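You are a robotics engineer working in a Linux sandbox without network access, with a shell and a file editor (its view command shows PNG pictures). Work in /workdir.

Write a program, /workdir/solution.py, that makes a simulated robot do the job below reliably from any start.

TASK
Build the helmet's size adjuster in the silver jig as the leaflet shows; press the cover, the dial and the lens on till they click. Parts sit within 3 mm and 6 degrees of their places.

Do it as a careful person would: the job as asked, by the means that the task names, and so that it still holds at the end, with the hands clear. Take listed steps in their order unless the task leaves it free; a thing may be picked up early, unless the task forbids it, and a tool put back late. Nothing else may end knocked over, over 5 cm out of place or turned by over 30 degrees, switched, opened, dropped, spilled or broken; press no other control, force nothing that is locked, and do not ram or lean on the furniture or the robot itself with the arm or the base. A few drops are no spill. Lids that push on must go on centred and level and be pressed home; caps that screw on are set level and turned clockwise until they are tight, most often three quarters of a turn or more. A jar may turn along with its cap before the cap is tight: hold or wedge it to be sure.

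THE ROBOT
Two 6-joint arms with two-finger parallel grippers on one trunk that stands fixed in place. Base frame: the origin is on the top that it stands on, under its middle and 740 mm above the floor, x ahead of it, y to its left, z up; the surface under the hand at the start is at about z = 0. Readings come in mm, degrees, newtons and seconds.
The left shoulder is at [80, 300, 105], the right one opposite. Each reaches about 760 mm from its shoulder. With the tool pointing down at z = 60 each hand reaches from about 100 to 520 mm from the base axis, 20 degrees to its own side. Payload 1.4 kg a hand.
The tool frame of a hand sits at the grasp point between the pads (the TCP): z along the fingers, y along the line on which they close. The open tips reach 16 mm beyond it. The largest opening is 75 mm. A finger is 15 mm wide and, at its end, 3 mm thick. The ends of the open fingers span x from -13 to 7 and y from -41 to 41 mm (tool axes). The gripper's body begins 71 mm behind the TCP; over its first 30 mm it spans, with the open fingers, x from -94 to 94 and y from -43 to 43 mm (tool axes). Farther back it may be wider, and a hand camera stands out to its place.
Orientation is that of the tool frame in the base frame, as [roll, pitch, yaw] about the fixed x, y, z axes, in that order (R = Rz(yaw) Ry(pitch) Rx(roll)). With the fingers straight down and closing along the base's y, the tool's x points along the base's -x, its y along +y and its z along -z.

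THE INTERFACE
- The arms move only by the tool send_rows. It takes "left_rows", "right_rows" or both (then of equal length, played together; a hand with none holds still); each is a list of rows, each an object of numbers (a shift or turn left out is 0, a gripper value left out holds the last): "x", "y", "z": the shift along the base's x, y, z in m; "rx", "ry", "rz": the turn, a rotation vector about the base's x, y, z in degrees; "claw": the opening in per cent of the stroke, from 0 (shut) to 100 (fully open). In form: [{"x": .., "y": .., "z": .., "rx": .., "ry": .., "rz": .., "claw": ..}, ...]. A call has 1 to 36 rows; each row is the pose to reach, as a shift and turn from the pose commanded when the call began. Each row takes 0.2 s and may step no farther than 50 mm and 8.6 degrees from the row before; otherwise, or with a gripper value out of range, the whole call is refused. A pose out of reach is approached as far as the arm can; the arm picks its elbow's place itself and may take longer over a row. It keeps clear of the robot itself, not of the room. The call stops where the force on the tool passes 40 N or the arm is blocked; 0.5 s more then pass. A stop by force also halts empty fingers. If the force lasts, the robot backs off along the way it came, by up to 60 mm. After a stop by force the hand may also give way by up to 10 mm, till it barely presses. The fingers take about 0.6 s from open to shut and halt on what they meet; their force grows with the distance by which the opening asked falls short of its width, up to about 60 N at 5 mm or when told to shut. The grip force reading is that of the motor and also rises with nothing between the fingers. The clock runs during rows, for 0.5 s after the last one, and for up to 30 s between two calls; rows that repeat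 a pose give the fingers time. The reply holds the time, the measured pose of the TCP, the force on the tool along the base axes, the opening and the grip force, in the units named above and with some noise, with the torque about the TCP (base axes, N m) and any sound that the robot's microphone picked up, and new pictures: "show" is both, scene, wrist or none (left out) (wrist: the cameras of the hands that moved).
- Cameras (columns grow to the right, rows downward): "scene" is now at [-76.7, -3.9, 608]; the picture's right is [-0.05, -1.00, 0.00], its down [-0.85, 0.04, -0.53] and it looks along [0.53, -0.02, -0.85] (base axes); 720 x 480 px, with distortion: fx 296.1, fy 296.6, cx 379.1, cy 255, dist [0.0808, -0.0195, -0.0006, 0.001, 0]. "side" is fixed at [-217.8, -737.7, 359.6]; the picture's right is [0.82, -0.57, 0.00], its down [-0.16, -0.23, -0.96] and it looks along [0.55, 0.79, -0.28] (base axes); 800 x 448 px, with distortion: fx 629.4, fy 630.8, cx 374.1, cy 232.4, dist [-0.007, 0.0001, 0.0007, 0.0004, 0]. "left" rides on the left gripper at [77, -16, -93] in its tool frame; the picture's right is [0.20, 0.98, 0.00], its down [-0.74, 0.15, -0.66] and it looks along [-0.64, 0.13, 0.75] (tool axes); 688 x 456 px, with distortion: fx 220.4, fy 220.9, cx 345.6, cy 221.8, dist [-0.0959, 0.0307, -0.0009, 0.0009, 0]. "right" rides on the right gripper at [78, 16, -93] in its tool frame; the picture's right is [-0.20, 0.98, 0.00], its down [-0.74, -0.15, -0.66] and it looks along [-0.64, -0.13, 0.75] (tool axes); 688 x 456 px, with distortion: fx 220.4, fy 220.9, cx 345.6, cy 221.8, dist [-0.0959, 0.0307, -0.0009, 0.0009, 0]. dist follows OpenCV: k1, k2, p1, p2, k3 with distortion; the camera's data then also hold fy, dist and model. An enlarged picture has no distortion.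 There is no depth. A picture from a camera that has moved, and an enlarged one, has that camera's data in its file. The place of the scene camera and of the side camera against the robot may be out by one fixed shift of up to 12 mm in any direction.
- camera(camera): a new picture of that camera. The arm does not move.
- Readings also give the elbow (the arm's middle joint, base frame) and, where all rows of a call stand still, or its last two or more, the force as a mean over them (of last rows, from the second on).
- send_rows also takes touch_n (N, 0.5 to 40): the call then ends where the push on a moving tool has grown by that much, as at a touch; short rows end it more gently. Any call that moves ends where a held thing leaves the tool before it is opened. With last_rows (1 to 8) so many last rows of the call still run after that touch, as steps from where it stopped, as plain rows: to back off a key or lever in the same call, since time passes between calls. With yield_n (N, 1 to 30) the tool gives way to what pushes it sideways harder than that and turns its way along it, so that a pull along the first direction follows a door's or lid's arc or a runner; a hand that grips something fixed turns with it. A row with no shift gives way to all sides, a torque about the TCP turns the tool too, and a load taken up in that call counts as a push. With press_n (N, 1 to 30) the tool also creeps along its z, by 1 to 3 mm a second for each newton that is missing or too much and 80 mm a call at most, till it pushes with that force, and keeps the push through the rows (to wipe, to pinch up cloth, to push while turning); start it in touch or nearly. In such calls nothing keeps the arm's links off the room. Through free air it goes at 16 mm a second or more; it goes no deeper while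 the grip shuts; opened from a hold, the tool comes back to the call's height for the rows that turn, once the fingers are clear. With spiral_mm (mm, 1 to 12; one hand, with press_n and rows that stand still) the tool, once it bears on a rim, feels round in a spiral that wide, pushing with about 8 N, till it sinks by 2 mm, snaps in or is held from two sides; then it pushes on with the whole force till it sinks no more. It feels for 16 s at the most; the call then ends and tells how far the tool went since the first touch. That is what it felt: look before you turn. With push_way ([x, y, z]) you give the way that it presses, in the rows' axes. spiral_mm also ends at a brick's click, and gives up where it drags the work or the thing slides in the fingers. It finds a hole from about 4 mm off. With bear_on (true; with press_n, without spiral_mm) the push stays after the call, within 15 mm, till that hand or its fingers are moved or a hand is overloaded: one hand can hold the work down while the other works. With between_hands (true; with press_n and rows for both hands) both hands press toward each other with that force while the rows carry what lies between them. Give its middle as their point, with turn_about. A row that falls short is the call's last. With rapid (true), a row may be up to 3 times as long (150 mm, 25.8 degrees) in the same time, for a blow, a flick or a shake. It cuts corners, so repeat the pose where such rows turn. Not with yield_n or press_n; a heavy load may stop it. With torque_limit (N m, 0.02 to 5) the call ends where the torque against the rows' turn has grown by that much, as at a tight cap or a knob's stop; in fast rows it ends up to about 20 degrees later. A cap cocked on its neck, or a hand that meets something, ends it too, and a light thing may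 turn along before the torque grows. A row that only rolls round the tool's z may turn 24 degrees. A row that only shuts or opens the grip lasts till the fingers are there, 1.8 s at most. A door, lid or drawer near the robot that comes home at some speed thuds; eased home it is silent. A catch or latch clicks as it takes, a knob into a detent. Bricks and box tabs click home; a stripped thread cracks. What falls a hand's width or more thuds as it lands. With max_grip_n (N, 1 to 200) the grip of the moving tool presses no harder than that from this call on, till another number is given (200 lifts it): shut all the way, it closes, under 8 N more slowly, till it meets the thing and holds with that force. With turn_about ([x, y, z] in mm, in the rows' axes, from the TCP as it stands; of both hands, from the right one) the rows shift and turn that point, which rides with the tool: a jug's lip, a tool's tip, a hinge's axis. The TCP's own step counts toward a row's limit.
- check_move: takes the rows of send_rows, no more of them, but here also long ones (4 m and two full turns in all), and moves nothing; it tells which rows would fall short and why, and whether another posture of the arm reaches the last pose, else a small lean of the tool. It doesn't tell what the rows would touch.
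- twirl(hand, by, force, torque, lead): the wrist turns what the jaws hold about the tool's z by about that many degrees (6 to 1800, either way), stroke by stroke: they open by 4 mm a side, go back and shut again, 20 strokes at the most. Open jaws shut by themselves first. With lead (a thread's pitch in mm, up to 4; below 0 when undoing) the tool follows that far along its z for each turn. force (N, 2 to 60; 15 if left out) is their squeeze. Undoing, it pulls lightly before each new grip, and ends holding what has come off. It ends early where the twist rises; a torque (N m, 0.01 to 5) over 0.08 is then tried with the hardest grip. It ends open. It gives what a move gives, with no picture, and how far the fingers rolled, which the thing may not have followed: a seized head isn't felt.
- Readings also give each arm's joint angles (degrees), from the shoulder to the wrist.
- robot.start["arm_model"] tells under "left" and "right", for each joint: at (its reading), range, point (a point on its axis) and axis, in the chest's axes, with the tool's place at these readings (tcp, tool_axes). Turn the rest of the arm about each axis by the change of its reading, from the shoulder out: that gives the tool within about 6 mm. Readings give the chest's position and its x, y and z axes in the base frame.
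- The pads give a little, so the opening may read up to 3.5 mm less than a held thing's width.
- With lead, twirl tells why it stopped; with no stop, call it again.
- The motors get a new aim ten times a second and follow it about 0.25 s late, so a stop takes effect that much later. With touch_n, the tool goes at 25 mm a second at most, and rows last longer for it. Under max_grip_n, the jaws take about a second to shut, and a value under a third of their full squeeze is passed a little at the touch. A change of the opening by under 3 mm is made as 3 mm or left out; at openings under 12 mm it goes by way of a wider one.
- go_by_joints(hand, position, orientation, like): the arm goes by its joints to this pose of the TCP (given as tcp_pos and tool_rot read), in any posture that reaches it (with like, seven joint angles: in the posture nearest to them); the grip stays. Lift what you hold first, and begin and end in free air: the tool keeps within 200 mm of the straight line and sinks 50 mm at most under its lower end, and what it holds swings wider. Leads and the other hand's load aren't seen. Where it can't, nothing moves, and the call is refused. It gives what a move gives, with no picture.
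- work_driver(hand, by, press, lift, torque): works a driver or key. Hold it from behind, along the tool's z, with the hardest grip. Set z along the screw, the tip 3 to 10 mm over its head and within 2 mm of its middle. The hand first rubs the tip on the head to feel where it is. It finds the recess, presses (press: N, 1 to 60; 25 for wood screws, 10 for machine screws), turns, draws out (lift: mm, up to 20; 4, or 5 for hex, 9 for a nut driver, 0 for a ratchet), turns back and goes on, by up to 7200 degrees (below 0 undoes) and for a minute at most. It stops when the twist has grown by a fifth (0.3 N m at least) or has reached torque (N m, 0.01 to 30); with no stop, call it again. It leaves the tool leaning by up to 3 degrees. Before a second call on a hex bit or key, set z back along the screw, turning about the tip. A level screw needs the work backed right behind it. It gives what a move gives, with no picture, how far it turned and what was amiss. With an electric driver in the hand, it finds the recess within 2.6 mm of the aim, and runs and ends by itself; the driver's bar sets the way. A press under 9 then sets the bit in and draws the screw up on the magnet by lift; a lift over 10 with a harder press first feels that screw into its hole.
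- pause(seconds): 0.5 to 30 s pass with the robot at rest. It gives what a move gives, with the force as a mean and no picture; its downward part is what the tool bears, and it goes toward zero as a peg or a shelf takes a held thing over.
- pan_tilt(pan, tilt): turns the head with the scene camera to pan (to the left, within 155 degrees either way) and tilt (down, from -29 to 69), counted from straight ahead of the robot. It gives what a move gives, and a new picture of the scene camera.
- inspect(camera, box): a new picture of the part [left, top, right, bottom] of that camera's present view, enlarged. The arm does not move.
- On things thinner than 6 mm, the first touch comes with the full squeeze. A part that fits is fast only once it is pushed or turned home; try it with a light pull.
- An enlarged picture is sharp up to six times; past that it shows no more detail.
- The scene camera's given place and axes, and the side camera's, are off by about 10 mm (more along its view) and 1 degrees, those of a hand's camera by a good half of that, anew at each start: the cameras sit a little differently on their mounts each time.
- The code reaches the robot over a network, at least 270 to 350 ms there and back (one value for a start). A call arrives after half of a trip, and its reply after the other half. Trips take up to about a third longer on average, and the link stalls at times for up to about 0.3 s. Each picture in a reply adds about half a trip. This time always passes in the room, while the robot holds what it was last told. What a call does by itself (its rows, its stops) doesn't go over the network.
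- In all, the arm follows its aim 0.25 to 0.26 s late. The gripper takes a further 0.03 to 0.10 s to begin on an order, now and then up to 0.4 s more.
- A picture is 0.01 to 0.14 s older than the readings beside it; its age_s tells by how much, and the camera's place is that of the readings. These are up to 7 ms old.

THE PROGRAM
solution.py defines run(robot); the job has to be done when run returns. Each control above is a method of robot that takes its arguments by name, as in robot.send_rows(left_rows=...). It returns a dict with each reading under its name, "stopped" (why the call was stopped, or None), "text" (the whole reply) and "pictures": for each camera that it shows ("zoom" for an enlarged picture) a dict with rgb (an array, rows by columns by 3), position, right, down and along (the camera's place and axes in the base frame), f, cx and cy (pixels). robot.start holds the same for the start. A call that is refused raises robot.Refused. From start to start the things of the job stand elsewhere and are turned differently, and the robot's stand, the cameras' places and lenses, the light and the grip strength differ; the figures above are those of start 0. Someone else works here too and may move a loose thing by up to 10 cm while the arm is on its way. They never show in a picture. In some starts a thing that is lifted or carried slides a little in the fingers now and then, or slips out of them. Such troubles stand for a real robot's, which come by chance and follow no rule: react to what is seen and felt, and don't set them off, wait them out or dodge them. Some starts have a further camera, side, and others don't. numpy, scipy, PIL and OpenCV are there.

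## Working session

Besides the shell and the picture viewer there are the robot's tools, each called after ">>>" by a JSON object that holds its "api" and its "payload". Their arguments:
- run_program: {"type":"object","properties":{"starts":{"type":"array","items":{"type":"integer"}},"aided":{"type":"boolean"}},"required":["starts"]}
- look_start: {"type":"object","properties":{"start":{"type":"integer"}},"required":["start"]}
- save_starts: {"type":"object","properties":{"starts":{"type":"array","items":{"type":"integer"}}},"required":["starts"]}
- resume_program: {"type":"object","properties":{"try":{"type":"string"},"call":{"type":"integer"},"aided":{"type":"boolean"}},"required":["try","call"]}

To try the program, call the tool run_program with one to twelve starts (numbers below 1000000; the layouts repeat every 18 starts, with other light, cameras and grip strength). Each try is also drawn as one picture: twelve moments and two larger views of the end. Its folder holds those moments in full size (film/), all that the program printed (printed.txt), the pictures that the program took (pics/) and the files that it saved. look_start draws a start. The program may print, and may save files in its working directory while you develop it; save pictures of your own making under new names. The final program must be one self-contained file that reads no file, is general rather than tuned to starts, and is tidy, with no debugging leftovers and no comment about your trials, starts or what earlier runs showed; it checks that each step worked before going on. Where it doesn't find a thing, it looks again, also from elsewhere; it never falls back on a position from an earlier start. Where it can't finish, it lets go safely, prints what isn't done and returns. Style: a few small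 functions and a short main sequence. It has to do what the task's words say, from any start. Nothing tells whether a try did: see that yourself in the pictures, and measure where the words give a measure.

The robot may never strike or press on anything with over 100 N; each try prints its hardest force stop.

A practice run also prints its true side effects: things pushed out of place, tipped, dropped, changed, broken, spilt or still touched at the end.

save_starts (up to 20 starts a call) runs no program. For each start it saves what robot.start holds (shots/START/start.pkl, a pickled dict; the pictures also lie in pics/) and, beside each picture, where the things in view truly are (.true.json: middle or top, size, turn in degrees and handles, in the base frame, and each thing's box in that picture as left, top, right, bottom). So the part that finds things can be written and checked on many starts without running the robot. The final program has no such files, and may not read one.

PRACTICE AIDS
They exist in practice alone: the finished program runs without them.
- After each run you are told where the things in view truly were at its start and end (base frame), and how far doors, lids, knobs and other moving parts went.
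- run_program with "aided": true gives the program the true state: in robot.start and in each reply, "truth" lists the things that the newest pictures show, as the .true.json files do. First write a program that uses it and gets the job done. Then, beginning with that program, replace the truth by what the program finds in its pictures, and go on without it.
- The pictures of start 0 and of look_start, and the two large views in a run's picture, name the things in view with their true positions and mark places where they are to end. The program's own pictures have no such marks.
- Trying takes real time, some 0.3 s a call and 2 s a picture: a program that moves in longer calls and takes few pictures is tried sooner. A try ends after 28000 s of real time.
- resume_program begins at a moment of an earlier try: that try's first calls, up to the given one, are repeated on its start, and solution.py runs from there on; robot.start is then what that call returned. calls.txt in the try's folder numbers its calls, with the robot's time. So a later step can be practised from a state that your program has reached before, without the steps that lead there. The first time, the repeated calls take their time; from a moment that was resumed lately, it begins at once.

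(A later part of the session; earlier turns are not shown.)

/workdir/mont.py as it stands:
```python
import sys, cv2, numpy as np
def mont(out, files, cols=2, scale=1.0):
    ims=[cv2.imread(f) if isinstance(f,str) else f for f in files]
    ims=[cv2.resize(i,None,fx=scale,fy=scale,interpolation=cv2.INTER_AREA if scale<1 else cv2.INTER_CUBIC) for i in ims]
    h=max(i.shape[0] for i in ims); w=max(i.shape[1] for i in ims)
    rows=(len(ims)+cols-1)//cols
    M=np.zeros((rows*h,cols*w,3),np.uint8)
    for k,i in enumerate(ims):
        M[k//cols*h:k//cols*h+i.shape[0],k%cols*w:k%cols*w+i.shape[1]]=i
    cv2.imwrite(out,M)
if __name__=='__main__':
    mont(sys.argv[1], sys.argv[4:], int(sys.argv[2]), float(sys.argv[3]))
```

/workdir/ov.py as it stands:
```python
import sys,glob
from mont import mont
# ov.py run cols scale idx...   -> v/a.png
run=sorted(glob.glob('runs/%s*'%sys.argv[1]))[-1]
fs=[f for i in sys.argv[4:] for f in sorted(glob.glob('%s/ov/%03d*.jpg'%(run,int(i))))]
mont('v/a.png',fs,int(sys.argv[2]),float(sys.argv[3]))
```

```bash
cd /workdir; cut -c1-200 runs/011_start39/log.txt | head -210
```

```text
     go room 73 [-0.0  0.0  0.6 -0.3 -0.3 -0.3] F [-0.2, 0.6, -1.8] open 74.9
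     go room 73 [-1.7 -0.5  0.1 -0.0 -0.2 -0.1] F [-1.0, -0.5, -0.1] open 74.9
  #1 search leaflet 5.1 (522,36,-1 t1); jig 4.0 (340,60,-0 t0); rail tray 4.6 (421,340,-1 t1); peg tray 5.6 (403,-219,0 t0); housing 3.0 (445,44,0 t0); left band 2.6 (329,426,2 t2); right band 2.2 (21
== housing t=11
  plan pinion left cost 5 tilt 0 lean 0 room 13.2 [-43.3 404.4  99.4   0.3  -0.0  -1.7]
     go room 41 [ 0.1  1.6 -0.4 -0.5 -0.5 -0.1] F [-1.9, 1.2, -0.6] open 74.9
  #2 jig 0.81 [ 0.3 17.8 -4.9  3.6  3.0  1.7] at [340.4  77.8  -4.9] tilt 5
  error left [-1.6 -9.7  4.1 -4.6 -0.8 -0.1]
     go room 26 [-0.7  0.4  0.2  0.1  0.2  1.0] F [-0.8, 0.1, -1.3] open 22.4
  #3 pinion rough 0.73 [-1.7  0.4  1.4  1.1  0.3 -0.1] at [320.7  54.8  12.7] tilt 1
  #4 pinion fine 0.64 [ 0.1  0.1 -0.4  0.1  0.4  0.0] at [320.8  55.0  12.3] tilt 2
     grasp [ 0.1 -0.2  0.2  0.1 -0.1 -0.2] F [-0.2, 0.2, 0.9] open 22.4
     shut  F [0.3, 0.2, 0.6] open 10.6
  #5 pinion held 0.67 [-0.7  0.7  2.1  0.7 -0.0 -0.0] at [319.0  57.4  34.3] tilt 3
  seating 4 None
  spot [250.0 120.0   0.0] 0 0
     go room 22 [ 1.5  0.3  4.4  0.1 -0.4 -0.3] F [1.5, -1.2, 0.7] open 10.6
     touch [-0.3 -0.4  1.4 -0.3 -0.7 -0.2] F [1.0, -0.7, 4.4] open 10.6
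     open  F [1.5, -0.1, 1.1] open 22.4
  plan housing left cost 23 tilt 8 lean 8 room 6.2 [-35.5 473.0  85.8  -5.5  -5.7 -48.7]
     go room 41 [ 1.2 -2.7 12.4 -0.9 -0.8  0.3] F [2.0, -2.3, 2.2] open 43.6
  #6 housing rough 0.69 [ 2.6 -7.0  2.9 -0.2 -0.4  0.3] at [447.3  36.7   3.2] tilt 1
  #7 housing fine 0.55 [-3.4 -0.5 -1.7  0.3  0.4 -0.3] at [443.9  36.2   1.5] tilt 0
     grasp [ 0.2 -0.5 -0.7 -0.2  0.4 -0.0] F [-1.6, 0.9, -0.1] open 43.6
     shut  F [-0.1, 0.7, 0.8] open 31.0
  #8 housing held 0.46 [ 0.0  0.7 -0.3 -0.1  0.3  0.2] at [445.5  34.9  30.0] tilt 0
  seating 11 None
     go room 46 [-0.5 -0.4  0.7 -0.0 -0.0  0.3] F [1.2, 0.3, 0.1] open 31.0
  #9 housing held 0.51 [-0.0  0.1  0.0 -0.0 -0.0 -0.0] at [339.6  59.7  34.8] tilt 0
  #10 jig 0.83 [-1.7 -0.8  0.2 -0.0 -0.2  0.1] at [338.4  59.3   0.2] tilt 0
  #11 housing held 0.48 [ 0.0 -0.0 -0.0  0.1  0.1  0.0] at [339.5  59.9  22.6] tilt 1
  #12 jig 0.76 [-0.1 -0.3  0.4 -0.1  0.1 -0.1] at [340.0  59.7   0.4] tilt 0
     ready [ 0.5 -0.3  9.0  0.2  0.0  0.0] F [1.4, -0.7, -0.3] open 31.0
     down 4 [-0.9  1.1  5.6  0.3  0.1  0.0] F [1.5, 0.5, 0.2] open 31.0
     down 0 [ 0.2  0.3  1.4 -0.3 -0.2 -0.2] F [0.6, -0.4, 0.4] open 31.0
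     press [ 0.3 -0.1 -0.3 -0.3 -0.5 -0.1] F [2.3, -1.8, 6.6] open 31.0
     open  F [-0.4, 0.5, 1.8] open 42.9
  #13 jig 0.80 [ 0.8  1.3 -0.8  0.3  0.0  0.3] at [340.9  61.3  -0.8] tilt 0
  #14 housing done 0.50 [ 0.3 -0.5 -0.2  0.0 -0.7 -0.3] at [341.2  60.7  11.0] tilt 1
== left band t=110
  plan left band left cost 6 tilt 0 lean 1 room 10.1 [-43.9 185.0  84.7  -0.5  -0.2 -83.9]
     go room 30 [ 0.7  0.2  4.4 -0.8  0.0  0.1] F [1.0, -0.3, 1.0] open 23.1
  #15 left band rough 0.62 [ 4.7  5.3 -2.6  0.4  0.2 -0.3] at [217.7 199.7  -1.3] tilt 0
  #16 left band fine 0.61 [-0.1  0.3  0.4  0.3  0.5  0.1] at [217.6 200.1  -0.9] tilt 0
     grasp [ 0.6  0.2 -0.3  0.2 -0.2  0.1] F [-0.2, -0.6, 0.9] open 23.1
     shut  F [0.1, -0.6, 0.3] open 12.9
  #17 left band held 0.71 [-0.0 -1.1  0.1 -0.4 -0.6 -0.1] at [217.3 200.3  25.4] tilt 0
  seating 3 None
     go room 25 [ 0.0 -0.8  4.0 -0.3 -0.5 -0.6] F [0.1, 1.0, 0.6] open 12.9
  #18 left band held 0.66 [-0.1  0.2  0.4  0.0 -0.0  0.1] at [339.5 110.2  46.4] tilt 0
  #19 jig 0.74 [ 1.1  0.4  0.4  0.1 -0.2 -0.1] at [341.2  60.4   0.4] tilt 0
  #20 left band held 0.71 [ 0.0  0.1  0.3  0.3 -0.2  0.1] at [340.7 110.2  29.7] tilt 1
  #21 jig 0.73 [ 0.0 -0.2  0.0 -0.0 -0.0 -0.1] at [340.1  59.8   0.0] tilt 0
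     ready [-0.0  0.3 13.5 -0.1 -0.6  0.1] F [0.5, -0.3, -0.1] open 12.9
     down 9 [ 0.5  0.4  7.6  0.2 -0.1  0.2] F [-0.5, 0.0, 1.0] open 12.9
     down 4 [0.5 0.3 4.4 0.3 0.2 0.1] F [0.2, 0.9, 0.4] open 12.9
     down 0 [-0.1 -0.1 -0.2  0.0  0.1  0.1] F [1.1, -0.9, 2.1] open 12.9
     press [ 0.1 -0.0 -0.3 -0.2 -0.3  0.1] F [-0.6, -1.8, 5.4] open 12.9
     open  F [-1.0, 0.7, 1.7] open 22.8
  #22 jig 0.65 [-0.3  0.6  0.2  0.1 -0.0  0.2] at [339.8  60.6   0.2] tilt 0
  #23 left band done 0.75 [ 0.1  0.6  0.1  0.2  0.6 -0.0] at [339.8 111.5  15.2] tilt 1
== right band t=143
  plan right band left cost 15 tilt 8 lean 9 room 10.9 [ 22.3 320.1  91.1  -9.2  -2.4 -22.3]
     go room 38 [-0.8 -1.7  4.8  0.6 -0.9 -0.6] F [0.5, -0.4, 1.0] open 23.1
  #24 right band rough 0.71 [  9.5 -15.9  -2.0  -1.9  -1.2  -0.9] at [338.7 409.9   0.1] tilt 3
  plan right band left cost 15 tilt 8 lean 11 room 7.4 [ 20.4 321.6  89.7  -9.6  -4.4 -20.9]
     go room 27 [-2.6  1.7 -0.4  0.1  0.6  0.4] F [-0.2, -0.8, -0.2] open 23.1
  #25 right band rough 0.71 [ 0.0 -1.0  0.1  0.3  0.2 -0.2] at [338.7 408.9   0.1] tilt 2
  #26 right band fine 0.66 [-0.6  0.6 -0.2 -1.2 -0.1  0.1] at [338.1 409.5  -0.0] tilt 3
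     grasp [ 0.2 -0.0 -0.5  0.1  0.0  0.1] F [0.2, 0.4, 0.2] open 23.1
     shut  F [0.1, -0.1, 2.5] open 12.9
  #27 right band held 0.70 [-0.7 -0.3  1.8 -0.2  1.4  0.3] at [336.4 408.7  25.7] tilt 2
  seating 13 None
     go room 26 [ 1.3 -1.8  6.7 -0.7 -0.2 -0.1] F [0.5, -0.2, 1.1] open 12.9
  #28 right band held 0.72 [ 0.2 -0.2 -0.7 -0.6  0.4 -0.3] at [339.8   9.5  45.8] tilt 1
  #29 jig 0.59 [-1.1 -0.6 -0.8 -0.4 -0.1 -0.4] at [339.0  59.4  -0.8] tilt 0
  #30 right band held 0.69 [-0.0  0.3  0.5  0.6 -2.1 -0.0] at [340.5   9.5  30.0] tilt 2
  #31 jig 0.59 [-0.6 -0.6  0.0  0.0  0.1 -0.1] at [339.4  59.5   0.0] tilt 0
  #32 right band held 0.73 [ 0.1 -0.2 -0.6 -0.5 -0.0  0.2] at [340.4   9.1  29.2] tilt 0
  #33 jig 0.57 [ 0.5  1.7  1.1 -0.1  0.2  0.2] at [340.6  61.7   1.1] tilt 0
  #34 right band held 0.71 [-0.0  0.0  0.0  0.0 -0.8 -0.1] at [340.3   9.6  29.4] tilt 1
  #35 jig 0.60 [ 0.3 -0.6 -0.5  0.1  0.2  0.0] at [340.4  59.5  -0.5] tilt 0
     ready [-0.1 -0.1 10.0 -0.3 -0.1  0.0] F [-1.7, 1.2, -0.5] open 12.9
     down 5 [-0.0 -0.1  6.9 -0.1 -0.0 -0.1] F [-0.8, 0.7, -0.1] open 12.9
     down 0 [ 0.4 -0.1  1.1 -0.1 -0.0 -0.1] F [-0.8, -0.3, 0.6] open 12.9
     press [ 0.7 -0.1  0.3 -0.3 -0.4 -0.1] F [3.5, -6.1, 6.5] open 12.9
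     open  F [1.0, -0.5, 1.3] open 22.8
  #36 jig 0.56 [-0.1 -0.0  0.1  0.3  0.3  0.1] at [340.0  60.0   0.1] tilt 0
  #37 right band done 0.74 [-0.3  0.9  0.3 -0.1 -0.2  0.1] at [339.8  10.4  17.5] tilt 0
== pinion t=200
  plan pinion left cost 3 tilt 0 lean 0 room 14.0 [-43.8 305.8  88.3   0.0  -0.0  -1.4]
     go room 28 [-0.9 -4.3  5.8 -0.4 -0.1 -0.3] F [2.2, -1.6, 1.7] open 22.8
  #38 pinion rough 0.73 [ 3.5 -1.4 -0.8  0.4  0.0 -6.0] at [253.2 118.2  -0.8] tilt 0
  #39 pinion fine 0.64 [ 0.6  0.5 -0.3  0.1 -0.4 -0.0] at [253.7 118.7  -1.1] tilt 1
     grasp [ 0.3  0.2 -0.1 -0.2 -0.0 -0.1] F [1.0, 0.3, -0.2] open 22.8
     shut  F [0.0, 0.8, 0.8] open 10.6
  #40 pinion held 0.69 [-1.2  1.4  2.0  0.7  1.0  0.0] at [251.8 120.6  25.1] tilt 2
  seating 8 None
     go room 46 [ 2.1  0.2  5.5 -0.5 -0.3  0.4] F [0.2, 0.1, 0.4] open 10.6
  #41 pinion held 0.74 [-0.2 -0.0 -0.0  0.1  0.4 -0.0] at [339.9  60.6  53.3] tilt 0
  #42 jig 0.48 [ 0.8  0.1  0.6 -0.2 -0.2 -0.3] at [340.9  60.1   0.6] tilt 0
  #43 pinion held 0.71 [-0.0 -0.0 -0.0 -0.1 -0.0  0.0] at [340.4  60.4  41.9] tilt 1
  #44 jig 0.50 [ 0.6  0.7 -0.3 -0.1  0.1  0.1] at [340.7  60.7  -0.3] tilt 0
     ready [-0.9 -0.3 26.0 -0.0  0.3 -0.0] F [1.0, -0.5, 0.0] open 10.6
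     down 21 [ 0.0  0.2 22.7 -0.1  0.1 -0.2] F [1.1, 0.0, -0.3] open 10.6
     down 16 [-0.0  0.0 16.8 -0.3 -0.3 -0.1] F [1.7, -1.9, 1.0] open 10.6
     down 11 [ 0.4  0.0 12.0  0.0 -0.1 -0.1] F [0.2, 0.2, 0.8] open 10.6
     down 5 [-0.1  0.1  5.2 -0.1 -0.2 -0.1] F [-0.3, 0.2, 0.0] open 10.6
     down 0 [-0.5  0.4  1.1  0.2  0.2  0.2] F [1.5, -2.0, 2.3] open 10.6
     press [-0.2  0.7  0.8 -0.0 -0.1  0.3] F [0.6, -0.8, 4.9] open 10.6
     open  F [0.1, -0.2, 3.7] open 22.4
  #45 jig 0.50 [ 0.1  1.1  0.4  0.4 -0.2 -0.0] at [340.2  61.1   0.4] tilt 0
  #46 pinion done 0.74 [ 0.9 -0.3  0.2  0.2 -0.8 -0.0] at [341.0  60.7  15.1] tilt 1
== cover t=246
  plan cover left cost 6 tilt 0 lean 1 room 6.0 [ -8.1 415.6  79.9   0.5  -0.3  34.3]
     go room 29 [ 1.5 -1.8  7.0  0.4 -0.2 -0.4] F [-0.4, -0.3, 0.6] open 49.5
  #47 cover rough 0.88 [  4.9 -12.0  -0.7  -0.0  -0.7   0.2] at [435.0 209.2  -1.1] tilt 0
  plan cover left cost 6 tilt 0 lean 0 room 5.3 [ -9.7 420.0  79.7  -0.2  -0.2  36.0]
     go room 31 [-0.5  2.5  0.3  0.3 -0.1  0.2] F [-0.1, -0.5, 0.2] open 49.5
  #48 cover rough 0.87 [-0.8 -2.0  0.1  0.0  0.0 -0.3] at [434.3 207.1  -1.0] tilt 0
  #49 cover fine 0.89 [-0.4  0.0  0.2 -0.1 -0.2  0.0] at [433.8 207.2  -0.8] tilt 0
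     grasp [ 0.7 -0.6  0.1  0.1 -0.1  0.2] F [0.6, 0.2, -0.1] open 49.5
     shut  F [-0.2, 0.4, 0.5] open 38.3
  #50 cover held 0.87 [ 1.0 -0.4  0.2 -0.1 -0.0 -0.2] at [434.6 206.2  20.5] tilt 1
  seating 3 None
     go room 26 [-2.7 -0.5  3.9 -0.1  0.6  0.1] F [1.2, -1.4, 1.2] open 38.3
  #51 cover held 0.88 [ 0.0 -0.1 -0.2 -0.0 -0.1 -0.0] at [340.5  60.3  46.5] tilt 0
  #52 jig 0.59 [ 0.5 -1.2 -0.6  0.1  0.4  0.1] at [340.6  58.8  -0.6] tilt 0
  #53 cover held 0.90 [-0.0  0.1  0.1  0.0  0.1  0.0] at [339.6  60.4  35.3] tilt 0
  #54 jig 0.55 [-0.9 -0.9 -0.1 -0.3  0.1  0.1] at [339.2  59.2  -0.1] tilt 0
     ready [ 0.3 -0.2 17.0 -0.0 -0.0 -0.1] F [0.3, -0.5, -0.3] open 38.3
     down 12 [ 0.2  0.7 15.1 -0.0 -0.0 -0.0] F [4.5, -3.6, 2.4] open 38.3
     down 6 [-0.8 -0.2 14.4 -0.3 -0.4 -0.0] F [1.9, -0.9, 4.6] open 38.3
     press [-0.3 -0.4 13.9 -0.6 -0.6  0.0] F [0.9, -1.7, 8.3] open 38.3
     spiral [ 0.2  0.3 13.5 -0.8 -3.3 -0.3] F [-2.0, 2.4, 7.7] open 38.3 the left tool went since the first touch: [-0.3, 0.0, -0.2]
  #55 cover held 0.87 [ 0.0 -0.1 -0.1 -0.0 -0.0  0.0] at [340.0  60.4  48.2] tilt 1
  #56 jig 0.58 [ 0.1  0.3 -0.2  0.2  0.1 -0.0] at [340.2  60.3  -0.2] tilt 0
  #57 cover held 0.91 [-0.0  0.0  0.1 -0.0  0.0 -0.0] at [339.8  60.6  33.5] tilt 1
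  #58 jig 0.55 [-0.0  0.2 -0.3  0.8 -0.4  0.2] at [340.1  60.2  -0.3] tilt 1
     ready [-0.1 -0.3 16.9 -0.7 -0.3  0.0] F [-2.2, 0.1, -0.2] open 38.3
     down 12 [ 0.0 -0.7 15.3 -0.6 -0.1  0.0] F [-0.7, 0.0, 0.6] open 38.3
     down 6 [ 0.0 -0.8 14.9 -0.4 -0.0  0.1] F [1.3, -1.4, 7.5] open 38.3
     press [ 0.1 -0.4 14.4 -0.4  0.1  0.1] F [1.2, -1.2, 7.6] open 38.3
     spiral [-0.6 -1.8 14.7  0.1 -2.1 -0.9] F [2.1, -0.4, 12.1] open 38.3 the left tool went since the first touch: [0.2, -0.3, 0.5]
  #59 cover held 0.88 [-0.0 -0.1 -0.0  0.2  0.0  0.0] at [340.2  60.1  48.1] tilt 1
  #60 jig 0.57 [-0.1  0.8 -0.2 -0.8 -2.3 -0.1] at [340.0  60.8  -0.2] tilt 2
  #61 cover held 0.91 [ 0.0  0.1  0.0 -0.0  0.0  0.0] at [339.6  60.3  34.3] tilt 1
  #62 jig 0.57 [ 0.9 -1.2 -1.0  0.2 -0.8 -0.1] at [341.0  58.8  -1.0] tilt 1
     ready [-0.1 -0.4 17.8 -0.3  0.4 -0.1] F [-0.5, 0.9, -0.3] open 38.3
     down 12 [ 1.6 -0.9 14.4 -0.3 -0.3  0.1] F [-0.6, 0.5, 0.0] open 38.3
     down 6 [-0.1 -0.1  5.7 -0.2 -0.3 -0.2] F [1.9, -0.4, 0.5] open 38.3
     down 0 [ 0.3 -0.4  2.8  0.3 -0.1 -0.1] F [-0.4, 0.6, 2.5] open 38.3
     press [ 0.8 -0.6  2.2  0.2 -0.1 -0.1] F [1.0, -0.2, 6.7] open 38.3
     open  F [-0.7, 1.1, 1.0] open 49.2
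  #63 jig 0.62 [-0.6 -1.0  0.8 -0.5  0.7 -0.3] at [339.5  59.0   0.8] tilt 1
  #64 cover done 0.91 [-0.6  0.7  1.7  0.1  1.8  0.3] at [339.0  59.8  18.4] tilt 2
     push 5 [-0.2  0.5  3.0 -0.5 -0.7  0.3] F [1.2, -1.5, 5.5] open 21.1
     push 14 [ 0.0  0.3  2.5 -0.9 -1.2  0.3] F [0.9, -1.9, 11.6] open 21.1
     push 24 [ 0.6  0.8  0.6 -1.4 -2.2  0.2] F [-0.7, -1.1, 19.3] open 21.1 heard: snap
     eased [ 1.0  0.7  2.3 -0.7 -1.5  0.2] F [-1.2, 0.9, 1.4] open 21.1
== ratchet ring t=397
  plan ratchet ring right cost 13 tilt 0 lean 3 room 3.7 [ 24.5 399.4  84.5   2.8   0.7  65.0]
     go room 30 [-0.2  0.4  1.5  0.9  0.2 -0.7] F [-0.5, -0.2, 0.1] open 21.1
     go room 44 [ 4.8  0.6  0.7  0.2 -0.3 -0.0] F [-1.8, -2.2, -0.1] open 74.9
  #65 jig 0.70 [-2.8  4.5  2.1  1.3  1.3 -0.3] at [337.3  64.5   2.1] tilt 2
  error right [ 0.4 -0.9 -1.7  0.2 -1.9 -0.1]
     go room 27 [-2.6 -1.3  2.5 -0.4 -0.1 -0.1] F [0.4, -0.1, -0.2] open 35.0
  #66 ratchet ring rough 0.75 [ 0.7 -1.5 -2.2 -0.7 -3.3  6.1] at [ 414.8 -181.4    3.8] tilt 1
  #67 ratchet ring fine 0.74 [-0.3  0.7  0.7  0.2 -0.0  0.0] at [ 414.6 -180.7    4.5] tilt 1
     grasp [ 0.3  0.8  0.7  0.3 -0.4  0.1] F [0.9, 0.0, 0.0] open 35.0
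     shut  F [-0.3, 0.2, -0.3] open 22.4
  #68 ratchet ring held 0.75 [ 0.5  0.3 -0.5  0.0  0.1  0.0] at [ 415.5 -180.0   26.6] tilt 1
  seating 8 None
     go room 27 [-1.3 -0.9  8.5  0.7 -0.4 -0.3] F [2.7, 3.6, 2.3] open 22.4
  #69 ratchet ring held 0.74 [-0.0  0.0 -0.1  0.2 -0.0 -0.0] at [340.8  60.5  52.9] tilt 1
  #70 jig 0.55 [ 0.0  1.2  1.6  0.5 -0.5 -0.1] at [340.1  61.2   1.6] tilt 1
  #71 ratchet ring held 0.73 [ 0.0 -0.0  0.0  0.0 -0.0  0.0] at [339.9  59.2  42.4] tilt 0
  #72 jig 0.59 [-0.3  0.8 -0.0  0.0 -0.2  0.1] at [339.8  60.8  -0.0] tilt 0
     ready [-0.3  0.2 14.8 -0.0  0.4 -0.2] F [-0.1, -0.3, -0.2] open 22.4
     down 10 [-0.7 -0.4 11.1 -0.2  0.6  0.1] F [0.1, 1.1, 0.4] open 22.4
     down 5 [-0.1  0.6  3.3  0.1 -0.1  0.1] F [4.2, 4.5, 0.5] open 22.4
     down 0 [ 0.5 -1.9  1.0 -0.1  0.1 -0.1] F [-2.8, -3.9, -0.7] open 22.4
     press [ 0.5 -0.1 -0.7  0.3 -0.5 -0.0] F [1.1, 2.8, 4.3] open 22.4
     open  F [0.5, -0.2, 1.6] open 35.3
  #73 jig 0.58 [-0.1 -0.3 -0.6  1.0 -0.2 -0.5] at [340.0  59.7  -0.6] tilt 1
  #74 ratchet ring done 0.78 [ 0.7 -0.0  0.2 -0.7 -0.1  0.4] at [340.6  59.3  25.5] tilt 0
== spacer t=458
  plan spacer right cost 13 tilt 0 lean 9 room 3.6 [ -8.3 333.9  83.6   0.2   8.7 -95.6]
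     go room 28 [-1.8 -0.3  1.4 -0.5 -0.3  0.4] F [3.1, -1.1, 0.3] open 29.4
  #75 spacer rough 0.74 [-1.9 -6.1 -5.2 -9.6  3.2 -6.0] at [ 402.6 -284.8    8.7] tilt 2
  plan spacer right cost 21 tilt 0 lean 2 room 2.2 [ 10.0 357.4  86.1   1.9  -0.6  74.9]
     go room 25 [ 1.0 -0.2  1.2 -0.0 -0.1 -1.0] F [-0.8, 0.3, 0.7] open 29.4
  #76 spacer rough 0.79 [ 1.8  1.6  2.6 -0.7 -0.1  3.0] at [ 404.4 -283.2   11.3] tilt 2
  #77 spacer fine 0.79 [ 0.3  0.5 -0.1 -0.0 -0.1  0.0] at [ 404.7 -282.8   11.2] tilt 2
     grasp [-0.2  0.0 -0.6  0.1 -0.0  0.0] F [-0.1, 0.1, 0.2] open 29.4
     shut  F [1.1, -0.3, -0.4] open 17.5
  #78 spacer held 0.80 [-0.2 -0.1  0.7  0.0  0.1 -0.0] at [ 403.1 -283.2   34.3] tilt 3
  seating 13 None
     go room 29 [ 0.8 -1.6  6.9  0.3 -0.4 -0.0] F [0.9, 0.9, -0.6] open 17.5
  #79 spacer held 0.80 [ 0.1 -0.0  0.0  0.2 -0.2 -0.0] at [340.3  60.1  53.2] tilt 1
  #80 jig 0.47 [-0.8  0.7 -0.4 -0.1  0.5  0.2] at [339.3  60.8  -0.4] tilt 1
  #81 spacer held 0.77 [ 0.0 -0.0  0.0  0.1  0.1 -0.0] at [340.2  59.5  40.7] tilt 0
  #82 jig 0.52 [ 1.1 -0.7  0.6 -0.4  1.0  0.1] at [341.2  59.3   0.6] tilt 1
  #83 spacer held 0.78 [-0.0  0.0  0.1 -0.1  0.1 -0.0] at [340.5  59.3  41.6] tilt 0
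  #84 jig 0.51 [-0.3 -0.4 -0.3  0.0  0.0  0.0] at [339.8  59.6  -0.3] tilt 0
     ready [ 0.0 -0.1  7.3 -0.4  0.1  0.1] F [-0.1, -0.1, -0.1] open 17.5
     down 4 [-0.5 -1.2  2.8 -0.5  0.2  0.1] F [0.1, 1.6, 0.5] open 17.5
     down 0 [-0.4  0.1  2.3  0.0  0.1  0.1] F [0.6, 1.0, 0.1] open 17.5
     press [-0.2  0.1  1.8  0.2 -0.0  0.1] F [2.2, 3.6, 4.7] open 17.5
     open  F [1.1, 0.7, 1.1] open 29.7
```

View /workdir/runs/011_start39/film.png

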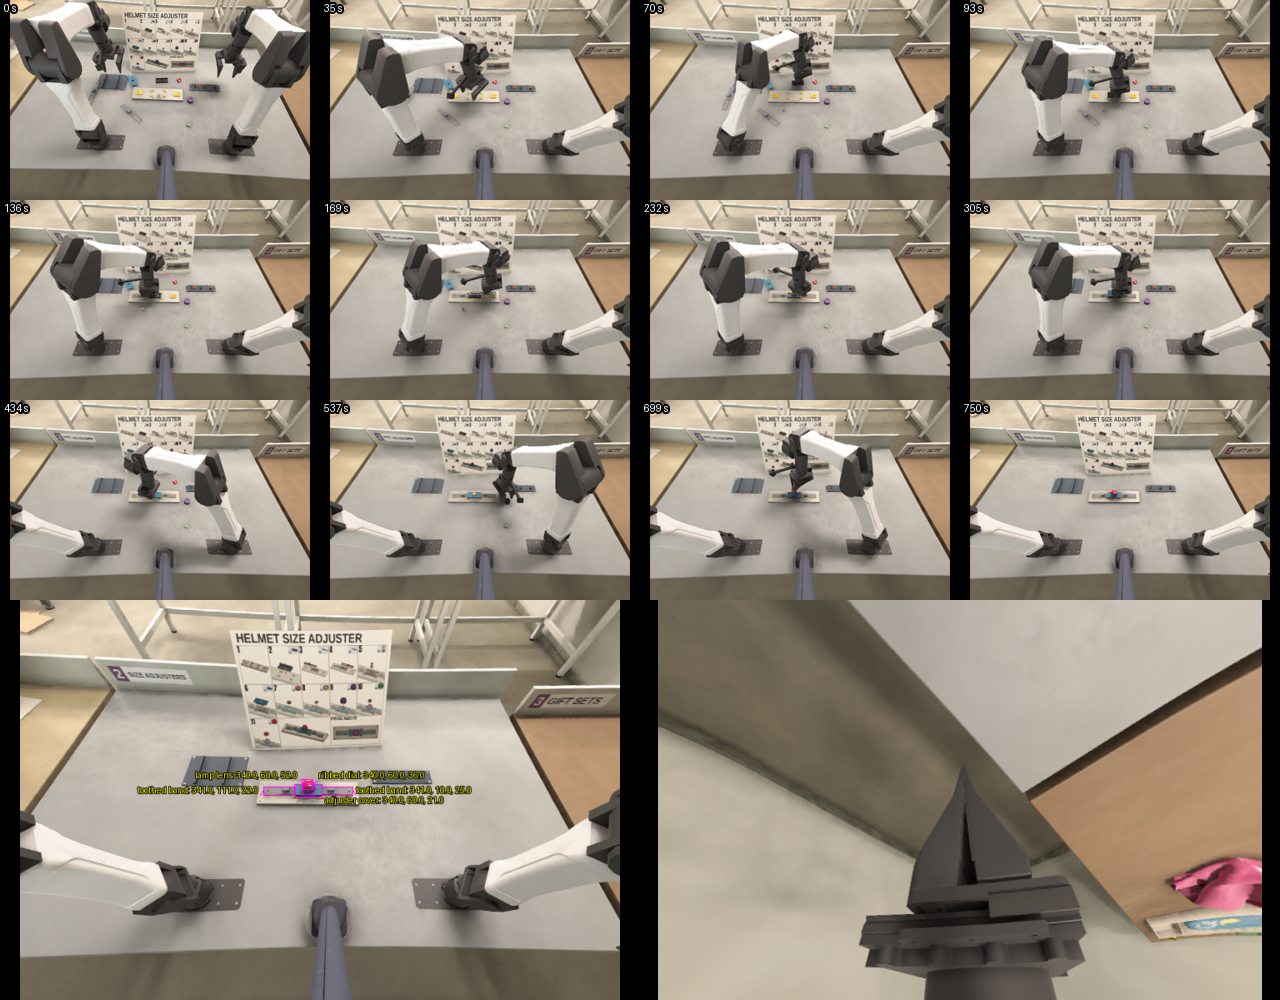

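```bash
cd /workdir && cut -c1-200 runs/011_start39/log.txt | tail -n +211; grep -n -B1 -A1 spiral runs/011_start39/calls.txt | cut -c1-220; python ov.py 011 3 0.8 46 54 62 7 8 80
```

```text
  #85 jig 0.48 [-0.0  0.5  0.4  0.3 -0.9 -0.2] at [340.1  60.5   0.4] tilt 1
  #86 spacer done 0.74 [-0.1 -0.1  0.6 -0.9 -0.3 -3.0] at [339.5  60.2  33.8] tilt 1
== dial t=527
  plan dial right cost 7 tilt 0 lean 0 room 10.2 [ 34.3 344.8  84.5   0.0   0.0  -4.3]
     go room 23 [-1.7 -0.1  1.4 -0.3  0.1  0.0] F [0.7, 1.7, 0.5] open 46.5
  #87 dial rough 0.70 [ 0.9 -3.7 -2.6 -1.5  0.6  5.5] at [ 307.4 -131.4   -2.3] tilt 2
  #88 dial fine 0.64 [ 0.0  0.9 -0.4  0.1 -0.3  0.0] at [ 307.5 -130.5   -2.7] tilt 1
     grasp [ 0.2 -0.2 -0.2  0.2 -0.0  0.0] F [-0.9, 0.4, 0.3] open 46.5
     shut  F [-0.3, -0.3, 0.9] open 34.6
  #89 dial held 0.68 [ 0.2 -0.3  0.1 -0.4  0.1  0.0] at [ 307.7 -131.5   20.6] tilt 2
  seating 7 None
     go room 29 [ 1.3 -0.2  5.2 -0.1 -0.2  0.3] F [-0.2, -0.7, 0.6] open 34.6
  #90 dial held 0.71 [-0.0  0.2  0.1  0.1 -0.0 -0.0] at [340.1  60.4  54.3] tilt 0
  #91 jig 0.56 [-0.8 -1.1 -1.8  0.3  2.1  0.4] at [339.3  58.9  -1.8] tilt 2
  #92 dial held 0.71 [-0.0 -0.0  0.0  0.0 -0.0  0.0] at [340.0  60.1  41.7] tilt 1
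  #93 jig 0.64 [ 0.3 -0.7 -0.7 -0.5 -0.2 -0.3] at [340.3  59.3  -0.7] tilt 1
     ready [-0.0 -0.2 13.2  0.5 -0.2  0.1] F [-0.4, 0.1, 0.3] open 34.6
     down 9 [0.1 0.1 8.5 0.1 0.2 0.1] F [-0.8, -0.7, -0.5] open 34.6
     down 5 [0.4 0.4 5.1 0.1 0.2 0.0] F [0.9, 0.6, 0.3] open 34.6
     down 0 [-0.5  0.4  1.4  0.2  0.1  0.1] F [2.4, 2.5, 2.2] open 34.6
     press [-0.6  0.8  0.7  0.8 -0.3 -0.0] F [0.5, 0.0, 5.1] open 34.6
     open  F [-0.4, -0.1, 0.6] open 46.9
  #94 jig 0.57 [-0.1 -1.3 -0.1  0.0  0.4  0.0] at [340.0  58.7  -0.1] tilt 0
  #95 dial done 0.67 [ 0.0  0.1  1.2 -0.7 -1.7  6.0] at [340.2  58.8  28.0] tilt 1
     push 5 [-0.1  0.8  2.2  0.2 -0.9 -0.0] F [1.4, 0.2, 3.5] open 0.0
     push 14 [-0.5  1.7  0.8  1.3 -0.8 -0.2] F [1.7, 0.3, 10.4] open 0.0
     push 24 [-0.8  1.5 -2.1  3.3 -1.5 -0.2] F [-0.9, -4.3, 18.0] open 0.0 heard: snap
     eased [-0.9  1.6  0.3  2.0 -0.8 -0.1] F [-3.1, -4.3, 3.3] open 0.0
== lamp board t=598
  plan lamp board left cost 7 tilt 0 lean 0 room 7.2 [-70.6 434.8  81.4   0.1  -0.1  70.9]
     go room 22 [ 0.6 -2.0 -7.6 -0.3  1.4 -0.3] F [0.0, -1.2, 0.3] open 0.0
     go room 28 [ 0.0 -2.6  4.0 -0.2  0.1  0.5] F [0.8, -0.8, -0.4] open 31.4
  #96 lamp board rough 0.71 [1.7 8.2 3.9 0.1 2.7 1.7] at [ 161.8 -102.0    3.1] tilt 3
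  #97 lamp board fine 0.71 [ 0.6 -0.1  0.8  0.1 -0.1 -0.4] at [ 162.4 -102.0    3.8] tilt 3
     grasp [-0.5 -0.5  0.2 -0.2 -0.1 -0.1] F [0.2, -0.3, 0.3] open 31.4
     shut  F [0.8, -1.6, 0.8] open 19.1
  #98 lamp board held 0.81 [-0.9 -0.5  0.9  0.1 -0.2  0.0] at [ 161.4 -101.1   25.7] tilt 3
  seating 4 None
     go room 42 [ 1.0 -0.7  4.8 -0.1  0.3  0.1] F [1.0, -0.9, 0.9] open 19.1
  #99 lamp board held 0.82 [-0.1 -0.0 -0.2 -0.2  1.0  0.0] at [340.2  60.5  60.9] tilt 1
  #100 jig 0.50 [ 0.7 -1.7  2.5 -1.0  1.9  0.2] at [340.8  58.3   2.5] tilt 2
  #101 lamp board held 0.80 [ 0.0  0.0 -0.1  0.4  0.0  0.0] at [339.7  59.6  49.8] tilt 1
  #102 jig 0.51 [-2.0 -0.8 -1.0  0.1  0.4 -0.1] at [338.1  59.2  -1.0] tilt 0
  #103 lamp board held 0.78 [-0.0 -0.0  0.2 -0.2 -0.1 -0.0] at [339.5  60.5  49.6] tilt 1
  #104 jig 0.49 [ 0.8 -0.0  0.9 -0.1 -0.2  0.1] at [340.9  60.0   0.9] tilt 0
     ready [-0.2  0.1  6.8  0.7 -0.5 -0.1] F [0.2, -0.5, 0.9] open 19.1
     down 4 [ 0.0 -0.6  5.4 -0.1 -0.0 -0.1] F [-0.3, -0.2, 1.0] open 19.1
     down 0 [ 0.1  0.1  0.6 -0.1 -0.0 -0.1] F [0.0, 1.0, 1.5] open 19.1
     press [-0.2 -0.1  0.2 -0.2 -0.1 -0.1] F [2.8, -1.9, 8.2] open 19.1
     open  F [-0.6, 0.4, 1.4] open 31.4
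  #105 jig 0.53 [ 0.0  1.4 -0.1  0.0  0.2  0.1] at [340.1  61.4  -0.1] tilt 0
  #106 lamp board done 0.83 [-0.8  0.3  0.3 -0.2  0.5 -0.0] at [339.4  61.7  42.0] tilt 1
== lens t=664
  plan lens right cost 15 tilt 0 lean 0 room 4.6 [ 36.5 449.7  78.9  -0.2  -0.0  98.8]
     go room 25 [ 0.5  2.1  3.0  0.6  0.3 -0.0] F [-2.7, 3.8, 1.9] open 31.4
     go room 32 [ 1.0 -1.0  4.3  0.2  0.3 -0.0] F [0.2, 0.9, 0.7] open 39.9
  #107 lens rough 0.82 [ 0.2  1.5  3.0 -1.7 -1.9  5.1] at [453.8 -61.9   2.2] tilt 3
  #108 lens fine 0.79 [-1.3  1.5  0.6 -0.0 -0.1  0.0] at [452.5 -60.4   2.8] tilt 3
     grasp [-0.6 -0.3 -0.5 -0.1  0.1  0.3] F [-1.2, -2.3, 0.7] open 39.9
     shut  F [-0.4, -0.3, -0.3] open 27.7
  #109 lens held 0.77 [-1.2  0.3 -0.1  0.1  0.1  0.0] at [452.5 -59.8  23.9] tilt 3
  seating 10 None
     go room 36 [ 1.1  0.2  4.8 -0.6  0.5  0.1] F [1.0, 0.6, 0.0] open 27.7
  #110 lens held 0.74 [-0.0  0.2  0.1  0.4  0.0  0.0] at [339.8  60.7  69.1] tilt 1
  #111 jig 0.58 [ 0.4  1.2 -0.0 -1.2 -1.9  0.0] at [340.5  61.2  -0.0] tilt 2
  #112 lens held 0.73 [ 0.0 -0.0  0.0  0.0 -0.0 -0.0] at [340.3  60.3  55.9] tilt 0
  #113 jig 0.64 [ 0.1 -0.1  0.2 -0.1 -0.1  0.1] at [340.2  59.9   0.2] tilt 0
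     ready [0.2 0.2 9.8 0.5 0.1 0.0] F [0.6, 0.7, 1.0] open 27.7
     down 5 [-0.2 -0.5  5.8 -0.0  0.0  0.1] F [1.5, 0.1, 0.4] open 27.7
     down 0 [ 0.4  0.4  2.9  0.2 -0.2  0.1] F [0.1, 0.5, -0.9] open 27.7
     press [ 0.3  0.9  0.7  0.6 -0.4  0.1] F [0.3, 0.5, 5.7] open 27.7
     open  F [-0.3, 0.0, 0.4] open 39.6
  #114 jig 0.59 [ 0.0 -0.7 -0.7 -0.2  0.6 -0.1] at [340.1  59.3  -0.7] tilt 1
  #115 lens done 0.79 [ 0.2  0.6  2.1  0.4 -0.7  3.0] at [340.7  60.1  47.3] tilt 0
     push 5 [ 1.1  0.8  2.7 -0.0 -0.5 -0.2] F [0.7, 0.8, 4.5] open 0.0
     push 14 [ 0.3  0.9  1.8  1.5 -0.8 -0.2] F [0.4, -0.2, 9.4] open 0.0
     push 24 [-0.2  0.7 -1.0  2.7 -1.3 -0.3] F [0.1, -3.2, 19.1] open 0.0 heard: snap
     eased [ 0.1  0.6  1.1  1.3 -0.2 -0.3] F [-1.3, -2.7, 3.9] open 0.0
     go room 35 [ 1.3 -4.6 -0.4 -0.5  0.4 -0.1] F [-0.1, -0.6, 0.1] open 0.0
end t=750
```

View /workdir/v/a.png

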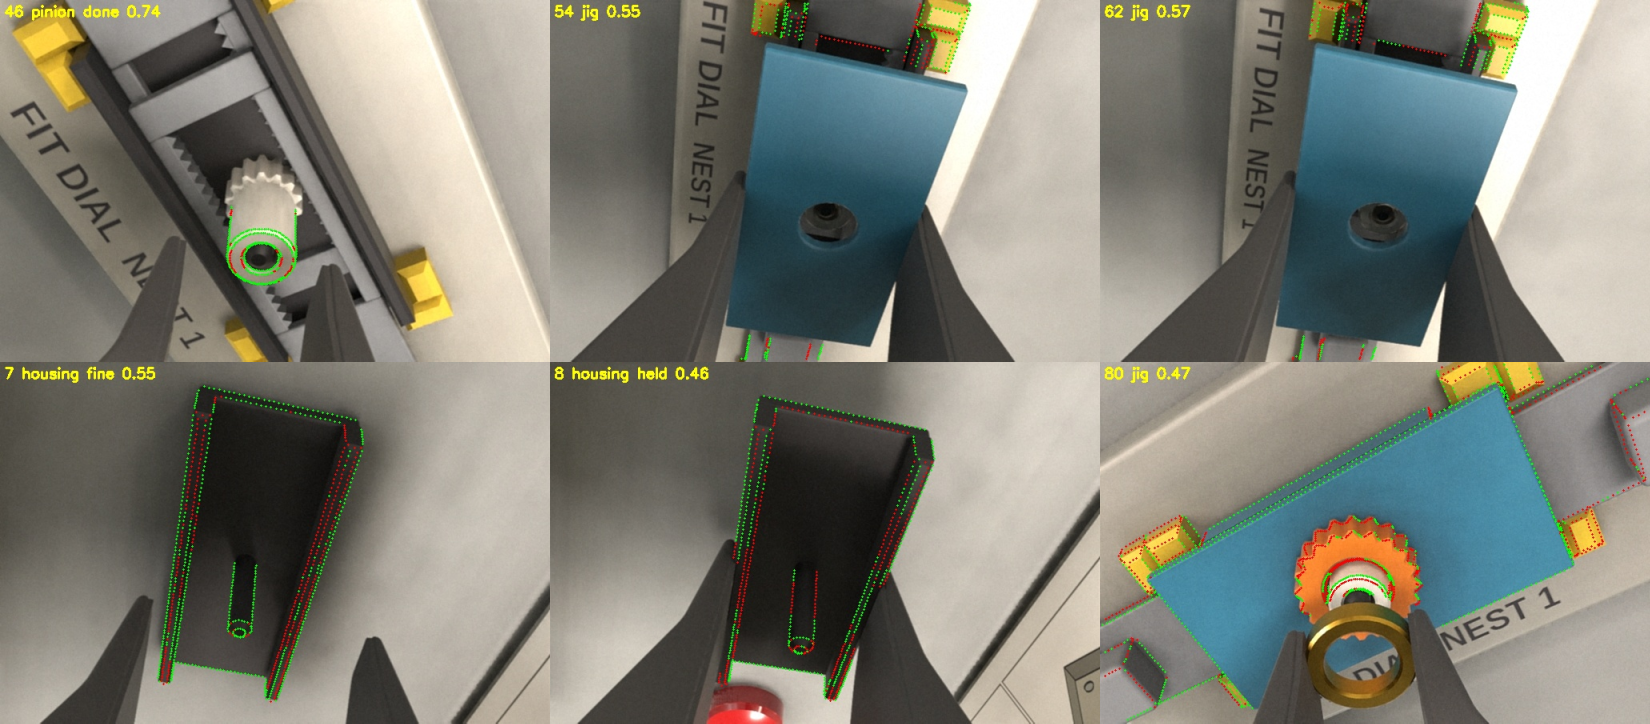

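```bash
cd /workdir && ls -l --time-style=full-iso runs/011_start39/ | head; awk 'NR>=160 && NR<=200' runs/011_start39/calls.txt | cut -c1-200
```

```text
total 1464
-rw-r--r-- 1 agent agent    9540 1970-01-01 00:00:00.000000000 +0000 calls.txt
drwxr-xr-x 2 agent agent    4096 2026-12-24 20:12:51.140884625 +0000 film
-rw-r--r-- 1 agent agent 1365779 1970-01-01 00:00:00.000000000 +0000 film.png
-rw-r--r-- 1 agent agent   21138 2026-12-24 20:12:31.241431508 +0000 log.txt
drwxr-xr-x 2 agent agent    4096 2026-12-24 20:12:02.768882584 +0000 ov
drwxr-xr-x 2 agent agent    4096 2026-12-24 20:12:01.779922256 +0000 pics
-rw-r--r-- 1 agent agent      28 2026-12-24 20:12:27.555120811 +0000 printed.txt
-rw-r--r-- 1 agent agent   71275 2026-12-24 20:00:06.881984501 +0000 solution.py
160 245.8 s send_rows
161 246.2 s inspect
162 253.1 s send_rows
163 253.4 s inspect
164 255.5 s send_rows
165 255.8 s inspect
166 257.9 s send_rows
167 258.2 s inspect
168 259.8 s send_rows
169 261.1 s send_rows
170 262.7 s send_rows
171 264.1 s send_rows
172 264.5 s inspect
173 269.6 s send_rows
174 270.8 s send_rows
175 272.1 s send_rows
176 272.4 s inspect
177 274.3 s send_rows
178 274.6 s inspect
179 276.4 s send_rows
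180 277.7 s send_rows
181 278.9 s send_rows
182 280.1 s send_rows
183 281.4 s send_rows
184 282.6 s send_rows
185 283.9 s send_rows
186 285.3 s send_rows
187 287.8 s send_rows
188 305.0 s send_rows
189 306.5 s send_rows
190 307.9 s send_rows
191 309.3 s send_rows
192 310.8 s send_rows
193 312.0 s send_rows
194 313.3 s send_rows
195 314.5 s send_rows
196 315.8 s send_rows
197 317.0 s send_rows
198 318.2 s send_rows
199 319.5 s send_rows
200 319.8 s inspect
```

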